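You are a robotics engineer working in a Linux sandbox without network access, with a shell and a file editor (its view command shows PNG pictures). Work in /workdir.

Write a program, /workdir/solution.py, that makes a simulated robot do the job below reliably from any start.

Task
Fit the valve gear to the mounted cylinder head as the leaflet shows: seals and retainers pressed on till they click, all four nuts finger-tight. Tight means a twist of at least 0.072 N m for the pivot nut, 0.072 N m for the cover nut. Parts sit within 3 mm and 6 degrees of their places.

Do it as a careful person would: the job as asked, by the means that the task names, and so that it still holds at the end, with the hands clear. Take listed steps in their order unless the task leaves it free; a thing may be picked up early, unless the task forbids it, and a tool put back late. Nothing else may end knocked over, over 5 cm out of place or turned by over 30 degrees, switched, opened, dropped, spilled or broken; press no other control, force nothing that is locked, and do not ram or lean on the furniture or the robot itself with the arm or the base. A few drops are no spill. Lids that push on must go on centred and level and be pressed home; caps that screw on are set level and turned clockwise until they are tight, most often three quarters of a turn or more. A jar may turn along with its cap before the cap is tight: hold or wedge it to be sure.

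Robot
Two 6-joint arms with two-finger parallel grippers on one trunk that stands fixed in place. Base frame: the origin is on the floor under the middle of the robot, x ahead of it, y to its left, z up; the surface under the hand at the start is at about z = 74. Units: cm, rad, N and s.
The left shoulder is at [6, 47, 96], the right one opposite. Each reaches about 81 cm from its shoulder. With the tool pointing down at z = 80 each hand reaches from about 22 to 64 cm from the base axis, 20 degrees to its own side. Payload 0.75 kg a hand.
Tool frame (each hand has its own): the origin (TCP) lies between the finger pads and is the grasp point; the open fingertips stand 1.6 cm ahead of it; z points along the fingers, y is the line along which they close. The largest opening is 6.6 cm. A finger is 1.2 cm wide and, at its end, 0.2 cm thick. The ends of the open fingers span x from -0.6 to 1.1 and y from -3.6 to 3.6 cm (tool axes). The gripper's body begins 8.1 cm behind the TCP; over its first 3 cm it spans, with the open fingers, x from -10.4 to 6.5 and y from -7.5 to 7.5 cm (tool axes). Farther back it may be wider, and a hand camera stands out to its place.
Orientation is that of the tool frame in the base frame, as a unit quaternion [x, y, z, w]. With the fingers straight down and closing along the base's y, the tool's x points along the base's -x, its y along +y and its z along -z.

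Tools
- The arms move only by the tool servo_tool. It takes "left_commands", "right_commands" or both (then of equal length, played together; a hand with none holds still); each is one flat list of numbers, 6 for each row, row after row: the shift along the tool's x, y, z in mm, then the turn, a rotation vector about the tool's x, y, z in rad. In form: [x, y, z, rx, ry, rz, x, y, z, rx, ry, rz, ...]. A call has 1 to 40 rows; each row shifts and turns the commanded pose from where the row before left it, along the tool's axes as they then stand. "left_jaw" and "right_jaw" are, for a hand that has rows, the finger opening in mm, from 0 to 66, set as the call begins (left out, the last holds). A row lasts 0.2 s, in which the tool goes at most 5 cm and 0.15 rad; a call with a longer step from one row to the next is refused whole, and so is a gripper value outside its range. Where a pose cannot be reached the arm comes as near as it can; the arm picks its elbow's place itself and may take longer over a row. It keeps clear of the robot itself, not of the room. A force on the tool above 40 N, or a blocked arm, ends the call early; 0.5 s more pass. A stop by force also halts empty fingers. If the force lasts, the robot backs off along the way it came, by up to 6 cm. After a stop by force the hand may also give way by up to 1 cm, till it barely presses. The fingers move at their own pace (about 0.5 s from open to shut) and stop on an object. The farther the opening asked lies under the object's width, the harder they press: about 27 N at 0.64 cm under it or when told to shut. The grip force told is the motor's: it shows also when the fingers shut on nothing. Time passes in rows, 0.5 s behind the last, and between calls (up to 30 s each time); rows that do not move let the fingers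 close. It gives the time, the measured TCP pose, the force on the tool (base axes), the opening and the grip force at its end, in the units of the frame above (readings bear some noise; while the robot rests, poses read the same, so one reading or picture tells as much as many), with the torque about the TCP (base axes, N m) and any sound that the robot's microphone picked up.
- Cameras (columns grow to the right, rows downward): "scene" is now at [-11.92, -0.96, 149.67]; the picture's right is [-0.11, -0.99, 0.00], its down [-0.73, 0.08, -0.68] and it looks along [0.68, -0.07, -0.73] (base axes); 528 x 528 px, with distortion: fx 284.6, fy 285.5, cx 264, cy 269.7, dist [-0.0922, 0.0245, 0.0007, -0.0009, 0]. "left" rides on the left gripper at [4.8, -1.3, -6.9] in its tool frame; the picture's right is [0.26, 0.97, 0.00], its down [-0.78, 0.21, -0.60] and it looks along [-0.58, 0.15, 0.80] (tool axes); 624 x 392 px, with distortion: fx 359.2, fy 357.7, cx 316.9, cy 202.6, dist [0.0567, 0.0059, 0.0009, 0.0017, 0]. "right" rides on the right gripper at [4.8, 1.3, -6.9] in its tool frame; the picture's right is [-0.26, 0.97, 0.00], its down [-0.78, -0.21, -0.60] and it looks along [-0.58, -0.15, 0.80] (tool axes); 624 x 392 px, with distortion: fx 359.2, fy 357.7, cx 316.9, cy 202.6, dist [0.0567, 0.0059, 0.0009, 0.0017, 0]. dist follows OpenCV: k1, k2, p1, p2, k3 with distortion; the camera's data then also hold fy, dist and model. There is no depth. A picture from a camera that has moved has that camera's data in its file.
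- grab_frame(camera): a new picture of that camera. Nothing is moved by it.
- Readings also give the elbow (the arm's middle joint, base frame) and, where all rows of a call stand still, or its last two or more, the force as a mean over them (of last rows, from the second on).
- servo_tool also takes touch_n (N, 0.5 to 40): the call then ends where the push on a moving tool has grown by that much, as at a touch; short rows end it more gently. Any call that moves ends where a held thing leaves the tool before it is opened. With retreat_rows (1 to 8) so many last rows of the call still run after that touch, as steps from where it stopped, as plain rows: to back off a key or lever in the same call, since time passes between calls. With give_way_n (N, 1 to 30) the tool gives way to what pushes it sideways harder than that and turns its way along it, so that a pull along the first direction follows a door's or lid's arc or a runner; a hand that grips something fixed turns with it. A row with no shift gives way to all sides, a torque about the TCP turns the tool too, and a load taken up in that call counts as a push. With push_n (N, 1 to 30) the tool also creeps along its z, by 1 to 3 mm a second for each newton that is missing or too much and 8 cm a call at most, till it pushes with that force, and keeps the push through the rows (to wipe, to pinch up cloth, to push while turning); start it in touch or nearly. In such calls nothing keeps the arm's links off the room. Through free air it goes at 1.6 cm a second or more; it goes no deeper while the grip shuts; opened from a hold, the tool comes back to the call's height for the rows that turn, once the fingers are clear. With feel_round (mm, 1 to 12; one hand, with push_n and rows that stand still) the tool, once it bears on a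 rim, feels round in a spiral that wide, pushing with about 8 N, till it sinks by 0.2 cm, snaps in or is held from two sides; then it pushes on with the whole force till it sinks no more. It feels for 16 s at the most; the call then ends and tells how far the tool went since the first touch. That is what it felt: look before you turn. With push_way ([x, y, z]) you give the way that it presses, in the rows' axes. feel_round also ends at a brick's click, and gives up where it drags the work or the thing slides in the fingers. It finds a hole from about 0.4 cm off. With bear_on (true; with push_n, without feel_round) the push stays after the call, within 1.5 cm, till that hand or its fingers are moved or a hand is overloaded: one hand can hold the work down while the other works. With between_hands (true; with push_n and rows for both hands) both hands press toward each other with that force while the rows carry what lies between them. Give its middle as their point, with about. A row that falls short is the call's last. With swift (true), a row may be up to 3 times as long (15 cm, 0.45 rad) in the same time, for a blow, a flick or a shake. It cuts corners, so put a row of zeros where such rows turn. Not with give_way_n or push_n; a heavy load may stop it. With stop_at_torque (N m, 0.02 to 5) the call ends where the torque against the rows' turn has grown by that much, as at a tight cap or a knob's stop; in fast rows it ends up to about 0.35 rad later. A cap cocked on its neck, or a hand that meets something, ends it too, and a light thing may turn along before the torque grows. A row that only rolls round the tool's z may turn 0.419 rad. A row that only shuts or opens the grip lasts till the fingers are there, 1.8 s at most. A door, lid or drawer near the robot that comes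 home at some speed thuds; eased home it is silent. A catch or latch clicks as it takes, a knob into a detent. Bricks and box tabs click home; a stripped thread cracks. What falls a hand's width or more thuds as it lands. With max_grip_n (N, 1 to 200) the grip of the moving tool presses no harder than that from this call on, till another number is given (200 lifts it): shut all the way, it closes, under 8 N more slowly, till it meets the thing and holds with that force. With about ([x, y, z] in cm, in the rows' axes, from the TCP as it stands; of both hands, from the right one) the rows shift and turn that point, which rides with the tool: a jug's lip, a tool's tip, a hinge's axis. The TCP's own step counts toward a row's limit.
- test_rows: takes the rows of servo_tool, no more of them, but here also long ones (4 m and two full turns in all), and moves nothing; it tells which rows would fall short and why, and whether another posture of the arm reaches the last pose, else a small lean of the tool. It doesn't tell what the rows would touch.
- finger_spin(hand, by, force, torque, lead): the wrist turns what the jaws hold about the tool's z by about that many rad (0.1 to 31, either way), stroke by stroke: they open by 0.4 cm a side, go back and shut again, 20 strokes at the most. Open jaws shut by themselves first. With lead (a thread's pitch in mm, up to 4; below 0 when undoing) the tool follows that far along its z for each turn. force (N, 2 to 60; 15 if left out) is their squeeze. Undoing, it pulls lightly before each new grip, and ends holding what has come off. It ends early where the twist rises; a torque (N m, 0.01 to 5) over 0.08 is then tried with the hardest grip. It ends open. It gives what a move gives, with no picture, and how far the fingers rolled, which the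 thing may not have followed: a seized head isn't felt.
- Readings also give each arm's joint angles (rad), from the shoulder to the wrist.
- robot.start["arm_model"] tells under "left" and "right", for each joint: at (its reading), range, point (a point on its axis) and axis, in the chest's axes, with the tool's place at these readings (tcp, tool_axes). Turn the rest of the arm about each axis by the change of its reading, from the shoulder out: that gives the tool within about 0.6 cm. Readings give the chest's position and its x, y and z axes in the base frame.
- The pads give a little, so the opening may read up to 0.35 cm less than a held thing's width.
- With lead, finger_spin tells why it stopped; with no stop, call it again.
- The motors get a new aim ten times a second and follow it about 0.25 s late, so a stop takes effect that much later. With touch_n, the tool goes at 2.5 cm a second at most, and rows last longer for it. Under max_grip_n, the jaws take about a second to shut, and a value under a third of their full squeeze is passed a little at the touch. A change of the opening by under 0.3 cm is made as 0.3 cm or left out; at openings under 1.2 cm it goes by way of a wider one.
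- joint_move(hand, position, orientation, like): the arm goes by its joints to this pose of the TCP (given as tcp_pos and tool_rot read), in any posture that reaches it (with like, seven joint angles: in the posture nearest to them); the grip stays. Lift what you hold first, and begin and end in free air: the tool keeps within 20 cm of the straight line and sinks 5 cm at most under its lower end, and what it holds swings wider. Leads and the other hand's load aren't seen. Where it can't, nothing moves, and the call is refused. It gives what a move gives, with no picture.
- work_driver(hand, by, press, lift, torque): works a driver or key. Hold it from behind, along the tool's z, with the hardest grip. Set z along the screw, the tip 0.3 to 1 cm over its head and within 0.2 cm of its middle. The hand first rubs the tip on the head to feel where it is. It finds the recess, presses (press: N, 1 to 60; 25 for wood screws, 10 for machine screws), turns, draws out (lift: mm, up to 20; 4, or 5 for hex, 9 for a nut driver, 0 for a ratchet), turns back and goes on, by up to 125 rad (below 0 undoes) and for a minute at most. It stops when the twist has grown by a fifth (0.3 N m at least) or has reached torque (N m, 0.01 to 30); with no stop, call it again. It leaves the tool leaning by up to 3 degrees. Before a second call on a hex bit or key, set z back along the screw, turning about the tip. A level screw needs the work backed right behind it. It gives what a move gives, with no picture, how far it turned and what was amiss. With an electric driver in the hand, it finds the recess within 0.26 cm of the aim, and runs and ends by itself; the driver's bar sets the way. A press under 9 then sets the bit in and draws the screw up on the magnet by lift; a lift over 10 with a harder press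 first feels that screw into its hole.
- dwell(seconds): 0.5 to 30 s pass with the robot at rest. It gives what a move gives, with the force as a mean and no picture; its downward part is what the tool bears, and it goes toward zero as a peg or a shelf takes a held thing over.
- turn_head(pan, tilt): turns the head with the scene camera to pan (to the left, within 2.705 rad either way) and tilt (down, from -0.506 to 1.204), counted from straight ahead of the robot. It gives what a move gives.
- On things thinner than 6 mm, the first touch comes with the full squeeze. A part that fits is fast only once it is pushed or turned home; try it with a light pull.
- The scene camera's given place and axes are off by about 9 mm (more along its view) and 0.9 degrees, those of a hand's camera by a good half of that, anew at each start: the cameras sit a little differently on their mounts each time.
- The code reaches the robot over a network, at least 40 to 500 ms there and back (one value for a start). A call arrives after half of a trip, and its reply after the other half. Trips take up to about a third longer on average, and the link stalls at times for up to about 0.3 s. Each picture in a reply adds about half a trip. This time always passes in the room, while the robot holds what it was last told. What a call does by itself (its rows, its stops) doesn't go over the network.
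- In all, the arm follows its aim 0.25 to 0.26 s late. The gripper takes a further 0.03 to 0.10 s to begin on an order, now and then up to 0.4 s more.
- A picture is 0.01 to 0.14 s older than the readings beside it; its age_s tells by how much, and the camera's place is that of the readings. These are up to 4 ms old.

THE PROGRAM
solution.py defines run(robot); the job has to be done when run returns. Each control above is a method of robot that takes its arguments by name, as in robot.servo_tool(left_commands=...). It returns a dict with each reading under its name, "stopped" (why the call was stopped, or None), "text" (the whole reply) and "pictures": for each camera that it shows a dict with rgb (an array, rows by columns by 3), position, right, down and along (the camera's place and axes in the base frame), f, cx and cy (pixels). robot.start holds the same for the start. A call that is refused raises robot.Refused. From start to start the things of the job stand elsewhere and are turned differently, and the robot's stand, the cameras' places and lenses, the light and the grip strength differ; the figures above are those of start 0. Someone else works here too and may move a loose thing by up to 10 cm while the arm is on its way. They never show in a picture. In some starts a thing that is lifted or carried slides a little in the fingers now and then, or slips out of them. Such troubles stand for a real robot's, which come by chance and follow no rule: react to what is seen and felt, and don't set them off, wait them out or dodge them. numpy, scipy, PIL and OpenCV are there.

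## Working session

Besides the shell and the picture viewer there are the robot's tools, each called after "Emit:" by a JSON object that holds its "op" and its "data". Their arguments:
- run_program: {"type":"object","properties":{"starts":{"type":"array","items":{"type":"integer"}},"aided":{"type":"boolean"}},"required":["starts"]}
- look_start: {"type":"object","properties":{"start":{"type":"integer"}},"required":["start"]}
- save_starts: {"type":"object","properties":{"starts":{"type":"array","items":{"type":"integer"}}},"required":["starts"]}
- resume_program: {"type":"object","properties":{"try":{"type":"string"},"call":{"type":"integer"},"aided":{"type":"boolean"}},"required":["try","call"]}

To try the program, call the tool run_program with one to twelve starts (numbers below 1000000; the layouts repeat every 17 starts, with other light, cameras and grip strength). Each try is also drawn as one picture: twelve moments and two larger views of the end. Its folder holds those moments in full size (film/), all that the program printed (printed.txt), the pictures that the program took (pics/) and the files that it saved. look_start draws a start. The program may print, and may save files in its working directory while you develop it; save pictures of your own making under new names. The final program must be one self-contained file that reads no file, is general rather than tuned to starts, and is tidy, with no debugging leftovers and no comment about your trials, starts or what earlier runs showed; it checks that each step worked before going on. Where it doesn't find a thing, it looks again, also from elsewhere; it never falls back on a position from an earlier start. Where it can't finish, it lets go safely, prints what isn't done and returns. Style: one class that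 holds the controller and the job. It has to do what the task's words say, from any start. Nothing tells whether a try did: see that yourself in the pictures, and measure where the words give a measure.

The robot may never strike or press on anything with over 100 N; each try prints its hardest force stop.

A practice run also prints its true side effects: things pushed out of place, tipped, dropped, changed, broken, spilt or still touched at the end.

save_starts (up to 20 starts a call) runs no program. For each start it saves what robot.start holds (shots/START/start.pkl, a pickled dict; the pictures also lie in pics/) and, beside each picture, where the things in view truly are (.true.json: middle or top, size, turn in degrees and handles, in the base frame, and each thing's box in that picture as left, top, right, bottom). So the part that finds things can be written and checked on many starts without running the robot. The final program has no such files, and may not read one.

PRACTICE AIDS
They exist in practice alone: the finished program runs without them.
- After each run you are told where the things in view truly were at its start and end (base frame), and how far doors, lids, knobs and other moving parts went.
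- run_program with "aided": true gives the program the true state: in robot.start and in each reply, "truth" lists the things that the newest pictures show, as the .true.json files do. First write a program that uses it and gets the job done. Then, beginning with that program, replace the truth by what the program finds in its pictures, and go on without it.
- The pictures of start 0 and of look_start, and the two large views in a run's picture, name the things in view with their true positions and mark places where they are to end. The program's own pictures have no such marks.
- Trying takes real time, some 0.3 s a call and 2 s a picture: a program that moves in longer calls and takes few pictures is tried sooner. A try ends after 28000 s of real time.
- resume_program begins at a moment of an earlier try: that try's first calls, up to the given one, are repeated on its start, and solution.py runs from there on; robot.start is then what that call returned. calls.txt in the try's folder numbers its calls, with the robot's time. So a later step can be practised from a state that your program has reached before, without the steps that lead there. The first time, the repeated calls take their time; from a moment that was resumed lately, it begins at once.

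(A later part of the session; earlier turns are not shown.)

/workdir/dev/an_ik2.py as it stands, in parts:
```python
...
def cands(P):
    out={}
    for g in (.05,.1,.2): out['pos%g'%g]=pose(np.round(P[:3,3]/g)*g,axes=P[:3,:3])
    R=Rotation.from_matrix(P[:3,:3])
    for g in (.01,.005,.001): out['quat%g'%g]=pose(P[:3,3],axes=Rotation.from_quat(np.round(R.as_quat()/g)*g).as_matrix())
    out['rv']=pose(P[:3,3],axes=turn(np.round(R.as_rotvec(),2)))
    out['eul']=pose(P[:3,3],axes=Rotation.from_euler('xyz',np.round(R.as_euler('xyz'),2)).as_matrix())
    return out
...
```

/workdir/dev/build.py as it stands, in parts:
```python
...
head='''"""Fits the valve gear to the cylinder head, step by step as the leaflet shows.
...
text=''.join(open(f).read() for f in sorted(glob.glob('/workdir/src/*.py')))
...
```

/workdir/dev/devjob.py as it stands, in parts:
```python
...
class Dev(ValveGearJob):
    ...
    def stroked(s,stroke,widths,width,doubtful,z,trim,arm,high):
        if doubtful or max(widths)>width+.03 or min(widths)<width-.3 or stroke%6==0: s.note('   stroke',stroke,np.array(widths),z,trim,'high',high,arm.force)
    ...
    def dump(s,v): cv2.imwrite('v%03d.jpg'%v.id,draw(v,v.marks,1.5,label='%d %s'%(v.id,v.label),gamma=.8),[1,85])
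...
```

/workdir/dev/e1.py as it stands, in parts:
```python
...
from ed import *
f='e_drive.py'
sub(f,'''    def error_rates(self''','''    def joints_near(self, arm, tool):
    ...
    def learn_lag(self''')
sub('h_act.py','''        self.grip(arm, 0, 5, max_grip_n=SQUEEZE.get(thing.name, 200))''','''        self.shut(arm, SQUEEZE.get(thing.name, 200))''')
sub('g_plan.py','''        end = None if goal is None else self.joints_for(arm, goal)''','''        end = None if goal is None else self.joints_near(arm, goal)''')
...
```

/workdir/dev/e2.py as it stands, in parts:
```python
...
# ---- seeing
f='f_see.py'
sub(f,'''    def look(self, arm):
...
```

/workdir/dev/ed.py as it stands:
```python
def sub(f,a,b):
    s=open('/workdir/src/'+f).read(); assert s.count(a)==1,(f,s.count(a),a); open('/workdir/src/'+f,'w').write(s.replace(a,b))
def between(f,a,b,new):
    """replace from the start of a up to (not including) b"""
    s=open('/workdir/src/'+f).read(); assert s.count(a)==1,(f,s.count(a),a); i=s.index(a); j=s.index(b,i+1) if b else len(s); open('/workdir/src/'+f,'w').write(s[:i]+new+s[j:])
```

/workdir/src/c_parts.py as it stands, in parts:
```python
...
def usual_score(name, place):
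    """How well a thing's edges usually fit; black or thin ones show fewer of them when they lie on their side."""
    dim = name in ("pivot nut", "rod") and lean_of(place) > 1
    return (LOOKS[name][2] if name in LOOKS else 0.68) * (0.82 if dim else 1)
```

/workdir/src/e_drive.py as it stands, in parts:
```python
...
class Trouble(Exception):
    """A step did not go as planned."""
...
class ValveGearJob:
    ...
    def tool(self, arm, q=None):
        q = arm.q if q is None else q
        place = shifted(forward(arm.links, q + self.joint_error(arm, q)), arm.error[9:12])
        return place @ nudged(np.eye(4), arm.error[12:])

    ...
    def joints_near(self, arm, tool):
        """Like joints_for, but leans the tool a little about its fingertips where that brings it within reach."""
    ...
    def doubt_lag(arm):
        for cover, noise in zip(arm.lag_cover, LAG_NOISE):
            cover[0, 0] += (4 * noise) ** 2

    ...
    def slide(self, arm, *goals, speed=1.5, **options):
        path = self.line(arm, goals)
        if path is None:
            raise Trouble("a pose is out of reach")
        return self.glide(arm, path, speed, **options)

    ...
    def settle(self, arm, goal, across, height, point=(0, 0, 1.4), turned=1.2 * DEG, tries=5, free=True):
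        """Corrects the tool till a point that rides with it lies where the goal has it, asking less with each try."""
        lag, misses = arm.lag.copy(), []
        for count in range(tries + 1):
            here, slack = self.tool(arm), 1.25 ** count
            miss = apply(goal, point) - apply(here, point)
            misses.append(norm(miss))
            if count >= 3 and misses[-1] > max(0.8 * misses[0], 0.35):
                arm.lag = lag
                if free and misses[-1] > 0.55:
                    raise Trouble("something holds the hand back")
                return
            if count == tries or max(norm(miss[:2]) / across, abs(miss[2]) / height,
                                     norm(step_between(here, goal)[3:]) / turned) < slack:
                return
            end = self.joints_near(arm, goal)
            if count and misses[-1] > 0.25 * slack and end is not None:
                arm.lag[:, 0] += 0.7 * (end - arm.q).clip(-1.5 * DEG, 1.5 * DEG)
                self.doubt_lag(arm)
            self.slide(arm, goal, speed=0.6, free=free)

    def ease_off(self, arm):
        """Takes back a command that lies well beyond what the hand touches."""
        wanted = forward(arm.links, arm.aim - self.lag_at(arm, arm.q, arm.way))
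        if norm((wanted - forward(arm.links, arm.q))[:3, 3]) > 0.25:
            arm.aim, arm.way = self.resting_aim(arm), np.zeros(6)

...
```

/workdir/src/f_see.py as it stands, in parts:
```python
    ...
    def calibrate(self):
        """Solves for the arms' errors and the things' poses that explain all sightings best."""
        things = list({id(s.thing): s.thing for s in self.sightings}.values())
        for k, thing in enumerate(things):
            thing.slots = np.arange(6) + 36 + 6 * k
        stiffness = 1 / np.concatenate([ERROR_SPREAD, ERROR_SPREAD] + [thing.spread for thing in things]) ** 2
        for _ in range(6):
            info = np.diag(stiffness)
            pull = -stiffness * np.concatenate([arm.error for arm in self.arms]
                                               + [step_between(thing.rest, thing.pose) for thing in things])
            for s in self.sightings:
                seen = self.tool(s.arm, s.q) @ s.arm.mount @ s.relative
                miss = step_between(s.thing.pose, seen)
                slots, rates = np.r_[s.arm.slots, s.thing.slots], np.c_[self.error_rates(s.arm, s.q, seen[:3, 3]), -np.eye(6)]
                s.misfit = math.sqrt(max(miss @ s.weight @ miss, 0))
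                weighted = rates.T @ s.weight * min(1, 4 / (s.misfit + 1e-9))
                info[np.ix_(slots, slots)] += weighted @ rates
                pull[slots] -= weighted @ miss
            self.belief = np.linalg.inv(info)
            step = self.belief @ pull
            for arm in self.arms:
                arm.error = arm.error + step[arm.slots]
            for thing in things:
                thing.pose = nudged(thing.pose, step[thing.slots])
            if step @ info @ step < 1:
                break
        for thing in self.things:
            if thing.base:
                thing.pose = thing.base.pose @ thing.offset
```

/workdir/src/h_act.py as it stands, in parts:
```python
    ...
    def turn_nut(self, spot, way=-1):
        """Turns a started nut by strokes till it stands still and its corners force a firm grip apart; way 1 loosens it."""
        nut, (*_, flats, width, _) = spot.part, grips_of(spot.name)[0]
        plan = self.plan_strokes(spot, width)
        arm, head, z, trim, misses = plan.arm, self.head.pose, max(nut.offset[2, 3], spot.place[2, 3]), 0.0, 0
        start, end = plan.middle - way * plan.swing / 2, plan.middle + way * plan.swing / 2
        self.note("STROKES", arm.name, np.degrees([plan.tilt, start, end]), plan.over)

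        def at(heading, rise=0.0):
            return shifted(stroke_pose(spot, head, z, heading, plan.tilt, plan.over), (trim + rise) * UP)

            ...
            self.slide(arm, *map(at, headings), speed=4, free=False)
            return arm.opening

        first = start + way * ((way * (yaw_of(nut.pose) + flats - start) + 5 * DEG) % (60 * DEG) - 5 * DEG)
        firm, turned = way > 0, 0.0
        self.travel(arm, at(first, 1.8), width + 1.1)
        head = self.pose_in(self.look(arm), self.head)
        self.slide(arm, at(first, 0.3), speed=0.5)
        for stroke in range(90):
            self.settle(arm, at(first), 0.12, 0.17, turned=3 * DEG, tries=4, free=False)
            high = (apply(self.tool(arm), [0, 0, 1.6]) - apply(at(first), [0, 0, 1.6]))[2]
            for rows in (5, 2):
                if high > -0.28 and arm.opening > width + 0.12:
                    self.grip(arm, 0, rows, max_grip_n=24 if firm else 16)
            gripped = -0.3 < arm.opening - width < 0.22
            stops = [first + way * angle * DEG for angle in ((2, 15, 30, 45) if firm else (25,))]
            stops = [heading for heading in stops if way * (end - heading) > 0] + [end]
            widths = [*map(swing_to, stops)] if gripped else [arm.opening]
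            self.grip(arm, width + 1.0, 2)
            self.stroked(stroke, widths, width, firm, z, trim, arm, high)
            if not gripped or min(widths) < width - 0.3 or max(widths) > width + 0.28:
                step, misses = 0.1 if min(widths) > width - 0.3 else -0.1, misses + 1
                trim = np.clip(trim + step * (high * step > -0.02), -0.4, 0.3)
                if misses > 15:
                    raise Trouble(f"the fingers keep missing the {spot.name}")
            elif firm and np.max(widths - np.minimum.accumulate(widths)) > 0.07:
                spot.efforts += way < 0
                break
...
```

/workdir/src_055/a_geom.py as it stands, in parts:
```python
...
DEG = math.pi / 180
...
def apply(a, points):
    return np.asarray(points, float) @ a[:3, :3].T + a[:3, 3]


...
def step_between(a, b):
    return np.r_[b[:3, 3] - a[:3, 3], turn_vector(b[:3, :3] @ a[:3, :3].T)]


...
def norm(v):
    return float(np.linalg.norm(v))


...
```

```bash
cd /workdir && cat > /tmp/e3.py <<'E'
exec(open('/workdir/dev/ed.py').read())
between('e_drive.py','        lag, misses = arm.lag.copy(), []','    def ease_off','''        lag, misses = arm.lag.copy(), []
        for count in range(tries + 1):
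            here, slack = self.tool(arm), 1.25 ** count
            miss = apply(goal, point) - apply(here, point)
            if count >= 3 and norm(miss) > max(0.8 * norm(misses[0]), 0.35):
                arm.lag = lag
                if free and norm(miss) > 0.55:
                    raise Trouble("something holds the hand back")
                return
            if count == tries or max(norm(miss[:2]) / across, abs(miss[2]) / height,
                                     norm(step_between(here, goal)[3:]) / turned) < slack:
                return
            end = self.joints_near(arm, goal)
            if count and norm(miss) > 0.25 * slack and end is not None:
                overshot = miss @ misses[-1] < 0
                arm.lag[:, 0] += (0.15 if overshot else 0.7) * (end - arm.q).clip(-1.5 * DEG, 1.5 * DEG)
                self.doubt_lag(arm)
            misses.append(miss)
            self.slide(arm, goal, speed=0.6, free=free)

''')
sub('h_act.py','at(first), 0.12, 0.17,','at(first), 0.12, 0.2,')
E
python3 /tmp/e3.py && cat dev/build.py && python3 dev/build.py && awk 'length>124{print FILENAME":"FNR": "length}' solution.py | wc -l && awk 'length>120' solution.py | wc -l && awk 'length>130{print FNR": "$0}' solution.py; sed -n 1,40p src/a_geom.py; python3 -m pyflakes solution.py
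```

```text
import glob,re,sys
head='''"""Fits the valve gear to the cylinder head, step by step as the leaflet shows.

The parts are found by fitting their shapes to the edges in the pictures. Every sighting also corrects what the
arms' readings miss. Each part is taken and seated by sight, and is inspected before the next step begins.
"""
'''
text=''.join(open(f).read() for f in sorted(glob.glob('/workdir/src/*.py')))
lines=[l for l in text.split('\n') if not re.match(r'\s*self\.(note|state|show_plan|inspected|stroked)\(',l)]
out=head+'\n'.join(lines)
compile(out,'solution','exec')
open(sys.argv[1] if len(sys.argv)>1 else '/workdir/solution.py','w').write(out)
print(len(lines),'lines')
2835 lines
35
67
453:     hand = np.array([[0, 0, -1.5, 4.2], [0, 4, -7.5, 5], [0, -4, -7.5, 5], [4.5, 0, -8, 3.5], [-6, 0, -12.3, 6], [0, 0, -15, 4.5]])
494:                          post(0.715, 0.745, 1.0, 2.4, top=0.46, edges="hs"), post(0.7, 0, 0.28, 2.4, bore=0.42, edges="ls")], 0.1),
801:                       aim=None, command=None, way=np.zeros(6), synced=False, holds=None, parked=False, bench=np.array([150.0, 120.0, 84.0]))
1088:         fits = [fit(view, gasket.form, place, cover, others, 6, pose(tip - swing @ tip, axes=swing) @ place, 6) for swing in swings]
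1772:         for mark, swerve, tilt, distance in itertools.product(marks, np.arange(-1.2, 1.3, 0.3), (-15, 0, 15, 30), (24, 30, 36, 43)):
2044:             self.settle(arm, self.goal(arm, gate + 0.3, aside), 0.06, 0.25, arm.holds.place[:3, 3], tries=3 + 3 * limp, free=False)
2274:             fits = [fit(view, thing.form, head @ seated @ perch, spread, others, reach=4, tries=8) for perch in self.perches(spot)]
2419:         grid = apply(self.head.pose, np.stack(np.meshgrid(np.arange(-27, 19, gap), np.arange(-44, 44, gap), form.centre[2]), -1)[:, :, 0])
2538:             found.sure = found.score / usual_score("rod", place) * min(view.tints["steel"][inner].sum() / (0.3 * inner.sum() + 1), 1)
2626:             found = fit(view, self.forms["rod"], place, [0.2, 0.2, 0.2, 0.02, 0.02, 0.001], [(self.forms["stand"], hole.base.pose)])
import collections
import functools
import itertools
import math

import cv2
import numpy as np
from scipy.spatial.transform import Rotation

TABLE = 74.0
TRUNK = (18.2, 86.3)  # the hands keep ahead of this x while they are below this z
UP = np.array([0.0, 0.0, 1.0])
DEG = math.pi / 180


class Record:
    """Named values that belong together."""

    def __init__(self, **values):
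        vars(self).update(values)


# ------------------------------------------------------------------------------- poses

def turn(vector):
    return cv2.Rodrigues(np.asarray(vector, float))[0]


def turn_vector(matrix):
    return Rotation.from_matrix(matrix[:3, :3]).as_rotvec()


def pose(place=(0, 0, 0), yaw=0.0, axes=None):
    out = np.eye(4)
    out[:3, :3] = turn([0, 0, yaw]) if axes is None else axes
    out[:3, 3] = place
    return out
def inv(a):
python3.13: No module named pyflakes
```

```bash
cd /workdir && cat src/i_find.py
```

```text
    # ------------------------------------------------------------------------- finding

    def spot_in_scene(self, view, name, places, spread, reach):
        """The best fit of a big thing in the scene camera's picture, from these first guesses."""
        form, fits = self.forms[name], []
        for start in sweep(view, form, places, reach, keep=12):
            foot = on_plane(view, project(view, apply(start, form.centre)), TABLE + form.centre[2])
            guess = pose(foot - about_z(yaw_of(start)) @ form.centre, yaw_of(start))
            fits.append(fit(view, form, guess, spread, reach=5))
        return max(fits, key=lambda f: f.score * min(f.length, 100))

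    def find_head(self):
        """Finds the cylinder head, and the leaflet behind it, with the scene camera."""
        for pan, tilt, yaws in ((None, None, 20), (0, 0.85, 60), (0.35, 0.9, 180), (-0.35, 0.9, 180)):
            if pan is not None:
                self.call("turn_head", pan=pan, tilt=tilt)
            view = view_of(self.robot.grab_frame(camera="scene")["pictures"]["scene"], upright=False)
            places = [pose([x, y, TABLE], yaw * DEG) for x in (36, 48, 60) for y in range(-36, 37, 12)
                      for yaw in range(-yaws, yaws + 1, 20)]
            found = self.spot_in_scene(view, "head", places, [1.5, 1.5, 1.0, 0.02, 0.02, 0.2], 26)
            if found.score > 0.6:
                break
        else:
            raise Trouble("the cylinder head is not in sight")
        place = pose([*found.pose[:2, 3], TABLE], yaw_of(found.pose))
        view.pose = place @ inv(found.pose) @ view.pose
        places = [place @ pose([x, y, 0], yaw * DEG) for x in (22, 30) for y in (-12, 0, 12) for yaw in range(-20, 21, 4)]
        board = self.spot_in_scene(view, "leaflet", places, [2.0, 2.0, 0.3, 0.01, 0.01, 0.1], 24)
        self.head = self.new_thing("head", place)
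        self.seats = assembly(self.head)
        self.things = [self.head] + [self.new_thing("leaflet", board.pose)] * (board.score > 0.55)
        self.note("head", place[:2, 3], found.score, "leaflet", board.pose[:2, 3], board.score)

    def learn_arm(self, arm):
        """Looks at the head from several sides, to find the camera's mount and what the arm's readings miss."""
        middle, views = apply(self.head.pose, 9 * UP), []
        radial = bearing(middle - arm.links.shoulder)
        for distance, swerve, tilt, over, opening in ((34, 0, 10, 0, 6.6), (26, -0.5, 38, 1, 4.5), (22, 0.6, 35, 1, 6.6),
                                                      (24, 0.5, 15, 0, 6.6), (24, -0.4, 20, 0, 3.5), (28, 0.9, 30, 1, 5.5),
                                                      (28, 0.2, 25, 0, 2.5)):
            goals = [self.aim_at(arm, middle, distance + more * (1 - over) / 2, radial + swerve * arm.side,
                                 (tilt + more) * DEG, over) for more in range(0, 40, 4)]
            goal = next((goal for goal in goals if self.strain(arm, goal) < 3), None)
            if goal is not None:
                self.travel(arm, goal, opening)
                views.append(self.look(arm))
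            if len(views) >= 4 and self.find_mount(arm, views):
                break
        else:
            raise Trouble(f"the {arm.name} camera does not show the fingers")
        for least in (0.6, 0.5):
            views = [view for view in views if not self.sight(view, self.head, least)]
        if not any(s.arm is arm for s in self.sightings):
            raise Trouble(f"the {arm.name} camera does not show the head")

    def coverage(self, view):
        """How well a view shows each spot of the table."""
        spots = self.table.reshape(-1, 3)
        tall = [(thing.form, thing.pose) for thing in self.things if thing.name in ("head", "cover", "stand", "leaflet")]
        clear = cv2.erode(sees(view, spots, margin=0.1).reshape(self.table.shape[:2]).astype(np.uint8), np.ones((3, 3)))
        seen = clear.ravel() > 0
        seen[seen] = sees(Record(**{**vars(view), "held": []}), spots[seen], tall)
        return seen * np.clip((42 - np.linalg.norm(spots - view.pose[:3, 3], axis=1)) / 12, 0, 1)

    def list_lookouts(self):
        """Lays a grid over the table and lists the poses from which the hands can overlook it."""
        self.table = apply(self.head.pose, [[(x, y, 0.5) for y in range(-40, 41, 2)] for x in range(-26, 19, 2)])
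        self.lookouts = []
        for arm in self.arms:
            view = Record(**{**vars(arm.view), "held": [(fingers_form(6.6), inv(arm.mount))]})
            for point, swerve, (tilt, over) in itertools.product(self.table[2::4, 2::4].reshape(-1, 3), (-0.8, 0, 0.8),
                                                                 ((35, 1), (50, 1), (0, 0))):
                tool = self.aim_at(arm, point, 29, bearing(point - arm.links.shoulder) + swerve, tilt * DEG, over)
                if self.strain(arm, tool) < 2 and tool[0, 3] > 20 and self.clearance(tool, 6.6, limit=3.0) >= 3.0:
                    view.pose = tool @ arm.mount
                    self.lookouts.append(Record(arm=arm, tool=tool, shows=self.coverage(view), used=0))

    def explore(self, interest, enough, looks):
        """Looks, so many times at most, where there is most of interest left to see, till that is enough."""
        for _ in range(looks):
            if enough(interest):
                break
            self.lookouts.sort(key=lambda out: -out.shows @ interest * 0.4 ** out.used * (1 - 0.35 * out.arm.parked))
            lookout = next((out for out in self.lookouts if self.room(out.arm, out.tool, 6.6) >= 1.5), None)
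            if lookout is None:
                break
            lookout.used += 1
            self.travel(lookout.arm, lookout.tool, None if lookout.arm.holds else 6.6)
            view = self.look(lookout.arm)
            for thing in self.scan(view):
                if self.wanted()[thing.name]:
                    self.examine(thing, view)
            interest = interest * (1 - 0.85 * self.coverage(view))
            self.note("explored", lookout.arm.name, interest.sum(), dict(self.wanted()))

    def read_colours(self, view):
        """Adds to a view its tints, and the pixels in which the bench, or what lies on it, can be seen."""
        view.open = view.valid & ~np.any([mask_of(view, form, view.pose @ place, 0.08) for form, place in view.held], 0)
        for thing in self.things:
            if thing.name in ("head", "leaflet", "stand") or thing.base:
                view.open &= ~mask_of(view, thing.form, thing.pose, 0.3)
        spots = np.round(project(view, self.table[3:-2].reshape(-1, 3))).astype(int)
        spots = spots[np.all((spots >= 0) & (spots < view.size), 1)]
        spots = spots[view.open[spots[:, 1], spots[:, 0]]]
        samples = view.smooth[spots[:, 1], spots[:, 0]]
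        for room in (2.5, 1.0):
            green, blue, _ = hues_of(samples, view.arm.bench)
            wooden = (np.abs(green) < 0.06 * room) & (np.abs(blue) < 0.15 * room)
            if wooden.sum() >= 15:
                view.arm.bench = np.median(samples[wooden], 0)
        view.tints = tints_of(view, view.arm.bench)

    def proposals(self, view, name, free):
        """The places on the bench round which there is enough of a thing's tint."""
        form, (tint, share, _) = self.forms[name], LOOKS[name]
        gap = 0.08 + form.radius / 14
        grid = apply(self.head.pose, np.stack(np.meshgrid(np.arange(-27, 19, gap), np.arange(-44, 44, gap), form.centre[2]), -1)[:, :, 0])
        pixels = project(view, grid).astype(np.float32)
        density = cv2.remap((view.tints[tint] & free).astype(np.float32), pixels[..., 0], pixels[..., 1], cv2.INTER_LINEAR)
        density = cv2.GaussianBlur(density, (0, 0), 0.6 * form.radius / gap)
        least = share * (0.06 if name in ("gasket", "sticks", "rod") else 0.2)
        peaks = np.argwhere((density == cv2.dilate(density, np.ones((11, 11)))) & (density > least))
        peaks = peaks[np.argsort(-density[peaks[:, 0], peaks[:, 1]])[:8]]
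        return [grid[row, column] * [1, 1, 0] + TABLE * UP for row, column in peaks]

    def judge(self, view, name, found, free):
        """Adds to a fit how sure it is: enough of the thing shows, it has its tints, and the bench lies round it."""
        form, (tint, share, _), usual = self.forms[name], LOOKS[name], usual_score(name, found.pose)
        whole, corners = mask_of(view, form, found.pose, -0.04), project(view, apply(found.pose, form.corners))
        inner, ring = whole & free, swell(whole, 6) & ~swell(whole, 3) & free
        shown = np.all((corners > 0) & (corners < view.size), 1).mean() * inner.sum() / (whole.sum() + 1)
        tinted = view.tints[tint][inner].sum() / (inner.sum() + 1) / share
        alone = view.tints["bench"][ring].sum() / (ring.sum() + 1)
        found.name, found.mask, found.shown, found.tinted, found.alone = name, inner, shown, tinted, alone
        found.sure = found.score / usual * min(tinted, 1) * min(alone / 0.65, 1) * min(shown / 0.5, 0.6 + 0.4 * shown)
        if lean_of(found.pose) > 1:
            found.sure *= min(alone / 0.8, 1) * min(shown / 0.85, 1)
        for index, tint in MARKS.get(name, ()):
            mark = mask_of(view, shape(form.solids[index:index + 1]), found.pose, -0.04) & free
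            found.sure *= min(0.75 + 0.8 * view.tints[tint][mark].sum() / (mark.sum() + 10), 1)
        return found

    def detect(self, view, name, stance, point, free, others):
        """The best fit of a thing that lies in this stance near a point of the bench, with how sure it is."""
        form, height = self.forms[name], apply(stance, self.forms[name].centre)[2]
        period = PERIOD[name] if abs(stance[2, 2]) > 0.99 else 2 * math.pi
        places = [pose(point, yaw) @ stance for yaw in np.arange(0, period or 0.1, min(15 * DEG, 1.0 / form.radius))]
        reach = (0.4 + 0.5 * form.radius) * view.f / norm(point - view.pose[:3, 3])
        spread = np.maximum(self.new_thing(name, stance, 1.0).spread, [0, 0, 0.25, 0.015, 0.015, 0])
        best = Record(name=name, sure=0.0)
        for start in sweep(view, form, places, reach, others, keep=2 + len(places) // 6):
            middle = on_plane(view, project(view, apply(start, form.centre)), TABLE + height)
            guess = pose(middle - height * UP, yaw_of(start @ inv(stance))) @ stance
            found = fit(view, form, guess, spread, others, reach=5, tries=12)
            found.rest = pose([*apply(found.pose, form.centre)[:2], TABLE], yaw_of(found.pose @ inv(stance))) @ stance
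            best = max(best, self.judge(view, name, found, free), key=lambda f: f.sure)
        return best

    def detect_all(self, view, names):
        """The things of these kinds that a view shows on the bench."""
        self.read_colours(view)
        hull = cv2.convexHull(np.argwhere(~swell(~(view.tints["bench"] & view.open), 4))[:, ::-1].astype(np.int32))
        if hull is None:
            return []
        free = view.open & (cv2.fillConvexPoly(np.zeros(view.open.shape, np.uint8), hull, 1) > 0)
        others, finds, unknown = [(self.head.form, self.head.pose)], [], self.unknown_in(view) if self.dropped else None
        for group in (BIG, SMALL):
            trials = [(name, stance, free & unknown if lean_of(stance) > 1 else free) for name in group if name in names
                      for stance in stances_of(name, self.forms[name], name in self.dropped and self.wanted()[name] > 0)]
            rivals = [self.detect(view, name, stance, point, pixels, others) for name, stance, pixels in trials
                      for point in self.proposals(view, name, pixels)]
            for found in sorted(rivals, key=lambda f: -f.sure - 0.1 * (f.name in ("plate", "rocker"))):
                if found.sure > 0.55 and (found.mask & free).sum() > 0.6 * found.mask.sum():
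                    free = free & ~swell(found.mask, 2)
                    others.append((self.forms[found.name], found.pose))
                    finds.append(found)
        return finds

    def unknown_in(self, view):
        """The pixels that show neither a finger nor any known thing."""
        fingers = shape(fingers_form(round(view.opening, 1), True).solids[:-4], 3.0)
        masks = [mask_of(view, thing.form, thing.pose, 0.8 if thing.base or thing.name == "leaflet" else 0.15)
                 for thing in self.things if thing.sure > SURE]
        return view.open & ~np.any([*masks, mask_of(view, fingers, self.tool(view.arm, view.q), 0.2)], 0)

    def cup_shows(self, view, place):
        """How well a rocker's brass cap and the steel collar under it show where this pose puts them."""
        form, agree = self.forms["rocker"], []
        for solids, brass in (((1, 4), True), ((5,), False)):
            points = apply(place, cloud_of(shape([form.solids[k] for k in solids]), 0.12))
            u, v = np.round(project(view, points[sees(view, points, [(form, place)])])).astype(int).T
            agree += list(view.tints["brass"][v, u] == brass)
        return np.mean([0.5, *agree])

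    def weigh_stances(self, view, thing):
        """The best fit of a part in each way that it can lie, with the weight that a view gives to it."""
        self.read_colours(view)
        name, others, middle = thing.name, self.blockers(view, thing), middle_of(thing) * [1, 1, 0] + TABLE * UP
        free = self.unknown_in(view)
        points = [middle] + [point for point in self.proposals(view, name, free) if norm(point - middle) < 2.0][:1]
        finds = [max((self.detect(view, name, stance, point, free, others) for point in points), key=lambda f: f.sure)
                 for stance in stances_of(name, thing.form, True)]
        region = swell(np.any([found.mask for found in finds if found.sure] + [~free & free], 0), 2) & free
        for found in finds:
            found.weight = found.sure and found.sure * explained(view, outline(view, thing.form, found.pose, others), region)
            if name == "rocker" and found.sure:
                found.weight *= 0.4 + self.cup_shows(view, found.pose)
        return finds

    def likeliest_stance(self, thing, views):
        """The toppled or upright part that these views show best."""
        rounds = [self.weigh_stances(view, thing) for view in views]
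        best, sure = (0.0, thing), max([found.sure for finds in rounds for found in finds], default=thing.sure)
        for finds in zip(*rounds):
            middles = [apply(found.rest, thing.form.centre) for found in finds if found.sure] or [0.0]
            weight = sum(f.weight for f in finds) / (1 + 2 * max(norm(middles[0] - middles[-1]) - 0.5, 0) ** 2)
            best = max(best, (weight, max(finds, key=lambda f: f.sure)), key=lambda row: row[0])
        return self.new_thing(thing.name, best[1].rest, 0.5, sure)

    def trace_rod(self, rod, views):
        """Of the rods that the first view shows on the same line, flat, raised or leaning, the one that all views show best."""
        middle, along, half = middle_of(rod), rod.pose[:3, 2], rod.form.centre[2]
        ray = views[0].pose[:3, 3] - middle
        pivot, places = unit(np.cross(along, ray)), []
        for shift in np.arange(-4, 4.1, 1.0):
            places += [shifted(rod.pose, shift * along + ray * height / ray[2]) for height in (0, 0.9, 3.4)]
            for side, angle in itertools.product((1, -1), np.arange(4, 50, 4) * DEG):
                axes = turn(pivot * (side * angle + (side < 0) * math.pi)) @ rod.pose[:3, :3]
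                places.append(pose(middle + (shift - side * half) * along, axes=axes))
        for view in views:
            self.read_colours(view)

        def worth(place, view, spread, tries):
            found = fit(view, rod.form, place, spread, self.blockers(view, Record(form=rod.form, pose=place)), 6, tries=tries)
            inner = mask_of(view, rod.form, found.pose, -0.04) & view.open
            found.sure = found.score / usual_score("rod", place) * min(view.tints["steel"][inner].sum() / (0.3 * inner.sum() + 1), 1)
            found.worth = (found.sure - 0.6) * found.length * norm(place[:3, 3] - view.pose[:3, 3])
            return found

        spread = np.array([0.2, 0.2, 0.15, 0.025, 0.025, 0.025])
        rows = [[worth(place, view, spread, 4) for view in views] for place in places]
        place, fits = max(zip(places, rows), key=lambda row: sum(f.worth for f in row[1]) * (0.9 + 0.1 * (row[0][2, 2] < 0.02)))
        info = np.diag(spread ** -2) + sum(f.info for f in fits)
        place = nudged(place, np.linalg.solve(info, sum(f.info @ step_between(place, f.measured) for f in fits)))
        place = shifted(place, max(TABLE - apply(place, rod.form.corners)[:, 2].min(), 0) * UP)
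        found = self.new_thing("rod", place, 0.5, sorted(f.sure for f in fits)[-min(2, len(fits))])
        found.spread[2:] = 0.1, 0.03, 0.03, 0.1
        return found

    def examine(self, thing, first):
        """Looks from two more sides at what may be a toppled part, and notes it as it lies."""
        if any(name == thing.name and norm(point - middle_of(thing)) < 2.0 for name, point in self.barren):
            return
        views = []
        for arm, tool in self.side_views(thing)[:2]:
            self.travel(arm, tool, 6.6)
            views.append(self.look(arm))
            self.sight(views[-1], self.head, 0.55)
        found = self.trace_rod(thing, [first, *views]) if thing.name == "rod" else self.likeliest_stance(thing, views)
        self.note("   examined", thing.name, middle_of(thing), middle_of(found), found.sure, lean_of(found.pose) / DEG, self.true_near(thing.name, thing.pose))
        if found.sure > SURE - 0.08:
            found.sure = max(found.sure, SURE + 0.03)
            self.admit(found)
        else:
            self.barren.append((thing.name, middle_of(thing)))

    def strays(self):
        """The things that lie on the bench by themselves."""
        return [thing for thing in self.things if thing.name in LOOKS and not thing.seat and not thing.base]

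    def loose(self, name):
        return [thing for thing in self.things if thing.name == name and not thing.seat and thing.sure > SURE]

    def needed(self):
        return collections.Counter(spot.name for spot in self.seats if not spot.part)

    def wanted(self):
        """How many parts of each kind are still to be found."""
        held = collections.Counter(arm.holds.thing.name for arm in self.arms if arm.holds)
        return self.needed() - held - collections.Counter({name: len(self.loose(name)) for name in self.needed()})

    def clash(self, first, second):
        """Whether two things cannot both be where they are believed to be."""
        apart = norm((middle_of(first) - middle_of(second))[:2])
        if first.name == second.name and (first.name in BIG or apart < 1.1):
            return True
        return ({first.name, second.name} != {"gasket", "sticks"}
                and gap_to(first.form, apply(inv(first.pose) @ second.pose, self.clouds[second.name])) < -0.05)

    def admit(self, new):
        """Adds a thing to the list, unless a surer one is in its way."""
        rivals = [thing for thing in self.strays() if self.clash(new, thing)]
        if all(new.sure > rival.sure for rival in rivals):
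            for rival in rivals:
                self.forget(rival)
            self.things.append(self.new_thing("stand", new.pose, 0.7) if new.name == "rack" and new.sure > SURE else new)

    def scan(self, view):
        """Brings the list of things on the bench up to date with a view; returns the finds that need a closer look."""
        self.sight(view, self.head, 0.55)
        names, rods, doubtful = [*self.needed(), "sticks"], self.wanted()["rod"], []
        if rods and not any(thing.name == "stand" for thing in self.things):
            names, self.forms["rack"] = names + ["rack"], stand_form((2, -2)[:rods])
        finds = [self.new_thing(found.name, found.rest, 0.7, found.sure) for found in self.detect_all(view, names)]
        self.note("   finds", [(t.name, round(float(t.sure), 2), round(lean_of(t.pose) / DEG)) for t in finds])
        for thing in self.strays():
            points = apply(thing.pose, thing.form.corners)
            plain = sees(view, points, self.blockers(view, thing), 0.3).all() and norm(points[0] - view.pose[:3, 3]) < 38
            found = any(new.name == thing.name and norm(middle_of(new) - middle_of(thing)) < 1.2 for new in finds)
            if plain and not found and not has_toppled(thing):
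                thing.sure *= 0.7
                if thing.sure < 0.5:
                    self.forget(thing)
        for new in finds:
            if new.name not in self.dropped or new.name not in TOPPLED:
                self.admit(new)
            elif not any(self.clash(new, thing) for thing in self.loose(new.name)):
                doubtful += [new] * bool(new.sure > SURE - 0.07 or new.name == "rod")
        self.find_rods(view)
        return doubtful

    def find_rods(self, view):
        """Notes the rods that a view shows in the stand."""
        for hole in self.free_holes():
            place = hole.base.pose @ hole.place
            found = fit(view, self.forms["rod"], place, [0.2, 0.2, 0.2, 0.02, 0.02, 0.001], [(self.forms["stand"], hole.base.pose)])
            if self.wanted()["rod"] and found.score > 0.55 + 0.1 * min(self.shunned["rod"], 2) and found.length > 16:
                self.leave_on(hole, hole.place)

    def survey(self):
        spots = self.table[..., 0].size
        self.explore(np.ones(spots), lambda interest: not self.wanted() and interest.sum() < 0.2 * spots, 22)

    def look_for_lost(self):
        """Looks round the place where something was lost, till all parts are accounted for."""
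        if self.lost_at is not None:
            interest = np.exp(-np.sum((self.table - self.lost_at)[..., :2] ** 2, -1).ravel() / 150) + 0.02
            self.lost_at = None
            self.explore(interest, lambda _: not self.wanted(), 6)

    def seek(self, name):
        """Makes sure that a loose part of this kind is known, if need be by looking all over the bench."""
        self.look_for_lost()
        self.explore(np.ones(self.table[..., 0].size), lambda _: self.loose(name), 14)
        if not self.loose(name):
            self.dropped.add(name)
            raise Trouble(f"the {name} is nowhere to be seen")

    def get_ready(self):
        for arm in self.arms:
            self.sync(arm, arm.q)
        for arm in self.arms:
            self.park(arm)
        self.find_head()
        for arm in self.arms:
            self.learn_arm(arm)
        self.list_lookouts()
```

```bash
cd /workdir && cat > /tmp/e4.py <<'E'
exec(open('/workdir/dev/ed.py').read())
sub('i_find.py','found.name, found.mask, found.shown, found.tinted, found.alone = name, inner, shown, tinted, alone','found.name, found.mask = name, inner')
sub('f_see.py','''                s.misfit = math.sqrt(max(miss @ s.weight @ miss, 0))
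                weighted = rates.T @ s.weight * min(1, 4 / (s.misfit + 1e-9))''','''                misfit = math.sqrt(max(miss @ s.weight @ miss, 0))
                weighted = rates.T @ s.weight * min(1, 4 / (misfit + 1e-9))''')
sub('h_act.py','for stroke in range(90):','for _ in range(90):')
sub('h_act.py','self.stroked(stroke,','self.stroked(_,')
sub('i_find.py','''        grid = apply(self.head.pose, np.stack(np.meshgrid(np.arange(-27, 19, gap), np.arange(-44, 44, gap), form.centre[2]), -1)[:, :, 0])
''','''        grid = np.stack(np.meshgrid(np.arange(-27, 19, gap), np.arange(-44, 44, gap), form.centre[2]), -1)
        grid = apply(self.head.pose, grid[:, :, 0])
''')
sub('i_find.py','''            found.sure = found.score / usual_score("rod", place) * min(view.tints["steel"][inner].sum() / (0.3 * inner.sum() + 1), 1)
''','''            tinted = view.tints["steel"][inner].sum() / (0.3 * inner.sum() + 1)
            found.sure = found.score / usual_score("rod", place) * min(tinted, 1)
''')
sub('i_find.py','"""Of the rods that the first view shows on the same line, flat, raised or leaning, the one that all views show best."""','"""Of the flat, raised or leaning rods that look alike in the first view, the one that all views show best."""')
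sub('h_act.py','"""Turns a started nut by strokes till it stands still and its corners force a firm grip apart; way 1 loosens it."""','"""Turns a nut by strokes till it stands still and its corners force a firm grip apart; way 1 loosens it."""')
E
python3 /tmp/e4.py; cat > dev/wrap.py <<'E'
import ast,io,tokenize
LIMIT=120
def wrap_once(text):
    lines=text.split('\n'); toks=list(tokenize.generate_tokens(io.StringIO(text).readline)); stack=[]; cands={}; fs=0
    for k,t in enumerate(toks):
        if t.type==tokenize.FSTRING_START: fs+=1
        if t.type==tokenize.FSTRING_END: fs-=1
        row,col=t.start
        if stack and not fs and len(lines[row-1])>LIMIT and toks[k-1].end[0]==row:
            kind=0 if t.string=='for' else 1 if toks[k-1].string==',' else 1 if t.string in('if','and','or') else 3 if t.string in('+','*','-','/','&') and lines[row-1][col+1]==' ' else None
            if kind is not None and not (toks[k-1].string==',' and in_for[-1]): cands.setdefault(row,[]).append((len(stack),kind,col,stack[-1]))
        if t.type==tokenize.OP and t.string in '([{': stack.append(col+1); in_for=locals().get('in_for',[])+[False]
        if t.type==tokenize.OP and t.string in ')]}': stack.pop(); in_for=in_for[:-1]
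        if stack and t.string=='for': in_for[-1]=True
        if stack and t.string=='in': in_for[-1]=False
    for row in sorted(cands,reverse=True):
        l=lines[row-1]; ok=[c for c in cands[row] if c[2]<=LIMIT+1 and c[3]+len(l)-c[2]<=LIMIT]
        if ok:
            d,kind,col,ind=min(ok,key=lambda c:(c[0]+c[1]/2.5,-c[2]))
            lines[row-1:row]=[l[:col].rstrip(),' '*ind+l[col:]]
    return '\n'.join(lines)
def wrap(text):
    out=wrap_once(text); assert ast.dump(ast.parse(out))==ast.dump(ast.parse(text)); return out
E
sed -i "s/^compile(out/sys.path.insert(0,'\/workdir\/dev'); from wrap import wrap; raw=out; out=wrap(out); open('\/tmp\/raw.py','w').write(raw)\ncompile(out/" dev/build.py && python3 dev/build.py && diff /tmp/raw.py solution.py | grep '^>' | cut -c3-; echo ------; awk 'length>120{print FNR": "$0}' solution.py
```

```text
2837 lines
    cv2.polylines(lines, list(np.round(np.stack([edge.pixels - half, edge.pixels + half], 1)).astype(np.int32)), False,
                  1, 5)
    hand = np.array([[0, 0, -1.5, 4.2], [0, 4, -7.5, 5], [0, -4, -7.5, 5], [4.5, 0, -8, 3.5], [-6, 0, -12.3, 6],
                     [0, 0, -15, 4.5]])
    return np.vstack([np.c_[apply(tool, hand[:, :3]), hand[:, 3]],
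                      np.c_[np.linspace(wrist, elbow, 5), np.full(5, 6.0)]])
        "plate": shape([prism(rounded(-1.05, 3.27, 3.3, 0.8), 0, 0.2, holes, "hs"), box(0.44, 2.77, 0.67, 0.2, 1.55)],
                       0.12),
                         post(0.715, 0.745, 1.0, 2.4, top=0.46, edges="hs"),
                         post(0.7, 0, 0.28, 2.4, bore=0.42, edges="ls")], 0.1),
                        
        "cover nut": shape([prism(circle(0.755, sides=6), 0.12, 1.0, [circle(0.405)]), post(0.9, 0, 0.12, bore=0.405)],
                           0.1),
PERIOD = {name: angle * DEG
          for angle, names in ((0, ("seal", "spring", "retainer", "rod")), (60, ("pivot nut", "cover nut")),
        along = [(1.6, 0.7, 0, 0.0), (1.6, 0.7, math.pi, 0.0), (2.55, 0.9, 0, 0.3), (2.85, 1.2, 0, 1.0),
                 (3.05, 1.35, 0, 2.5)]
                      slots=np.arange(first, first + 18), lag=LAG.copy(),
                      lag_cover=[np.diag(s ** 2) for s in LAG_SPREAD],
                      aim=None, command=None, way=np.zeros(6), synced=False, holds=None, parked=False,
                      bench=np.array([150.0, 120.0, 84.0]))
            reply = self.call("servo_tool", **{arm.name + "_commands": np.ravel(rows[first:first + 40]).tolist()},
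                              **options)
        fits = [fit(view, gasket.form, place, cover, others, 6, pose(tip - swing @ tip, axes=swing) @ place, 6)
                for swing in swings]
        fits = max(([fit(view, form, np.eye(4), cover, reach=5, start=start) for view, form in shown]
                    for start in starts),
                slots, rates = np.r_[s.arm.slots, s.thing.slots], np.c_[self.error_rates(s.arm, s.q, seen[:3, 3]),
                                                                        -np.eye(6)]
            loads = [[*apply(tool @ held.place, held.thing.form.centre), held.thing.form.radius]
                     for held in [each.holds] if held]
                                    span=width / math.cos(skew) + 2.2 * abs(math.tan(skew)),
                                    slant=(slant / (30 * DEG)) ** 2,
                    self.clearance(blend(shifted(tool, 1.2 * UP), place, share), 2.5 + share, skip) > 0.4
                                                                                             for share in (1, 0.5)):
        rows = [(self.strain(arm, *(place @ tools), *[shifted(place @ grip, rise * UP)] * bool(rise)), place)
                for place in places]
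        ways = [Record(arm=arm, hold=hold, take=None,
                       taking=self.choices(arm, hold.take, starts, rise=self.rise_of(thing)))
                                             lambda at: self.reach_cost(way.arm, thing, at, way.hold.take,
                                                                        way.hold.span))
        view = Record(**{**vars(arm.view), "pose": hold.place @ arm.mount,
                         "held": [(fingers_form(0.6), inv(arm.mount))]})
                   for row in self.ranked(side, lambda w: w.rough_fit + w.hold.cost,
                                          lambda w: fit_cost(w) + w.hold.cost, 7)]
        points = np.vstack([apply(other.pose, self.clouds[other.name][::5])
                            for other in self.things if other is not thing])
            poses = [sticks.pose @ pose(0.8 * UP, yaw) for sticks in self.things if sticks.name == "sticks"
                     for yaw in yaws]
                cost += 0.5 * self.blindness(way.arm, "rod",
                                             way.hold) + 2 * (not self.seatings(way.arm, way.hold.place, spot))
                                  
        for arm, heading, tilt, over in itertools.product(self.arms, np.arange(-30, 31, 15), np.arange(0, 51, 5) * DEG,
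                                                          (0, 1)):
            room = min(self.clearance(self.head.pose @ choice[1], opening, spot.part, limit=0.3)
                       for opening in (0.9, 2.4))
        for arm, heading, tilt, over in itertools.product(self.arms, np.arange(0, 360, 15), np.arange(0, 41, 5),
                                                          (0, 1)):
        known = np.diag(np.repeat([0.3, 2 * DEG], 3) ** -2.0) + 0.25 * told(tool @ arm.mount,
                                                                            [(fingers_form(0.6), tool)])
        for mark, swerve, tilt, distance in itertools.product(marks, np.arange(-1.2, 1.3, 0.3), (-15, 0, 15, 30),
                                                              (24, 30, 36, 43)):
        in_view = sees(view, apply(target.pose, self.clouds[target.name][::7]),
                       self.blockers(view, target)).mean() > 0.25
        upright, block = rod.base.pose @ pose(rod.offset[:3, 3],
                                              yaw_of(rod.offset)), [(self.forms["stand"], rod.base.pose)]
        slip = np.kron(np.eye(2), tool[:3, :3].T) @ step_between(tool @ tip, thing.pose @ grip @ tip) * [1, 0, 1, 0, 1,
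                                                                                                         0]
        self.slide(arm, shifted(tool, self.rise_of(thing) * (thing.pose[:3, 2] if thing.base else UP)), speed=0.7,
                   free=False)
                room = min(self.clearance(blend(tool, goal, share), arm.opening, limit=0.6)
                           for share in (0.2, 0.4, 0.7, 1))
        return self.height(arm) < gate - depth and (held.thing.name not in WATCHED
                                                    or miss < (slack if held.checked else 0.7))
            self.settle(arm, self.goal(arm, gate + 0.3, aside), 0.06, 0.25, arm.holds.place[:3, 3], tries=3 + 3 * limp,
                        free=False)
        self.slide(arm, pressing_pose(spot, head, axes, spot.entry + 0.5), speed=0.6, opening=PRESSED[spot.name][1],
                   pause=4)
            self.settle(arm, self.goal(arm, spot.entry + 0.3, aside), 0.05, 0.25, held.place[:3, 3], tries=4,
                        free=False)
                view = Record(**{**vars(arm.view), "pose": tool @ arm.mount,
                                 "held": [(fingers_form(6.6), inv(arm.mount))]})
                rows.append((edge.weights @ np.abs(edge.jacobian[:, 2]) * (0.3 if arm.parked else 1 - 0.1 * turning),
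                             arm, tool))
                poses.append(pose([0, side, 4.6 * abs(math.sin(tilt))],
                                  axes=about_z(yaw) @ about_y(tilt)) @ pose([0, -side, 0]))
            fits = [fit(view, thing.form, head @ seated @ perch, spread, others, reach=4, tries=8)
                    for perch in self.perches(spot)]
        places = [place @ pose([x, y, 0], yaw * DEG) for x in (22, 30) for y in (-12, 0, 12)
                  for yaw in range(-20, 21, 4)]
                                                      
                                                      (24, 0.5, 15, 0, 6.6), (24, -0.4, 20, 0, 3.5),
                                                      (28, 0.9, 30, 1, 5.5),
        tall = [(thing.form, thing.pose)
                for thing in self.things if thing.name in ("head", "cover", "stand", "leaflet")]
        density = cv2.remap((view.tints[tint] & free).astype(np.float32), pixels[..., 0], pixels[..., 1],
                            cv2.INTER_LINEAR)
                      for stance in stances_of(name, self.forms[name], name in self.dropped
                                               and self.wanted()[name] > 0)]
            found.weight = found.sure and found.sure * explained(view, outline(view, thing.form, found.pose, others),
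                                                                 region)
            found = fit(view, rod.form, place, spread, self.blockers(view, Record(form=rod.form, pose=place)), 6,
                        tries=tries)
        place, fits = max(zip(places, rows),
                          key=lambda row: sum(f.worth for f in row[1]) * (0.9 + 0.1 * (row[0][2, 2] < 0.02)))
            self.things.append(self.new_thing("stand", new.pose, 0.7) if new.name == "rack"
                               and new.sure > SURE else new)
            plain = sees(view, points, self.blockers(view, thing),
                         0.3).all() and norm(points[0] - view.pose[:3, 3]) < 38
            found = fit(view, self.forms["rod"], place, [0.2, 0.2, 0.2, 0.02, 0.02, 0.001],
                        [(self.forms["stand"], hole.base.pose)])
                thing, pushes = min(self.loose(name),
                                    key=lambda other: norm(middle_of(other) - middle_of(thing))), pushes + 1
        self.leave_on(spot, pose(spot.place[:3, 3], yaw_of(found.offset)) if seated
                      and spot.name == "rocker" else found.offset)
------
503:         "cover": shape([prism(rim, 0, 5.17), prism(rim, 5.17, 5.59, edges="hs", top=rounded(-4.54, 4.54, 4.63, 1.55, 3)),
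1122:         """The other hand's view of this one at work, with the camera's pose in the frame of the base; None if it fails."""
1351:         """All the ways to hold a part: the tool's pose in its frame, and the pose, maybe askew, in which it is taken."""
1485:         """A cost for a hold in which the camera sees a part badly: the rod's foot, the gasket's ears, the others' bores."""
1673:                 out.append(Record(arm=way.arm, grip=foot @ way.hold.place, load=(rod.form, inv(way.hold.place)), rod=rod,
2387:         for distance, swerve, tilt, over, opening in ((34, 0, 10, 0, 6.6), (26, -0.5, 38, 1, 4.5), (22, 0.6, 35, 1, 6.6),
2815:         """Whether the rocker under a tight pivot nut is in line; if not, it is straightened and the nut is due again."""
```

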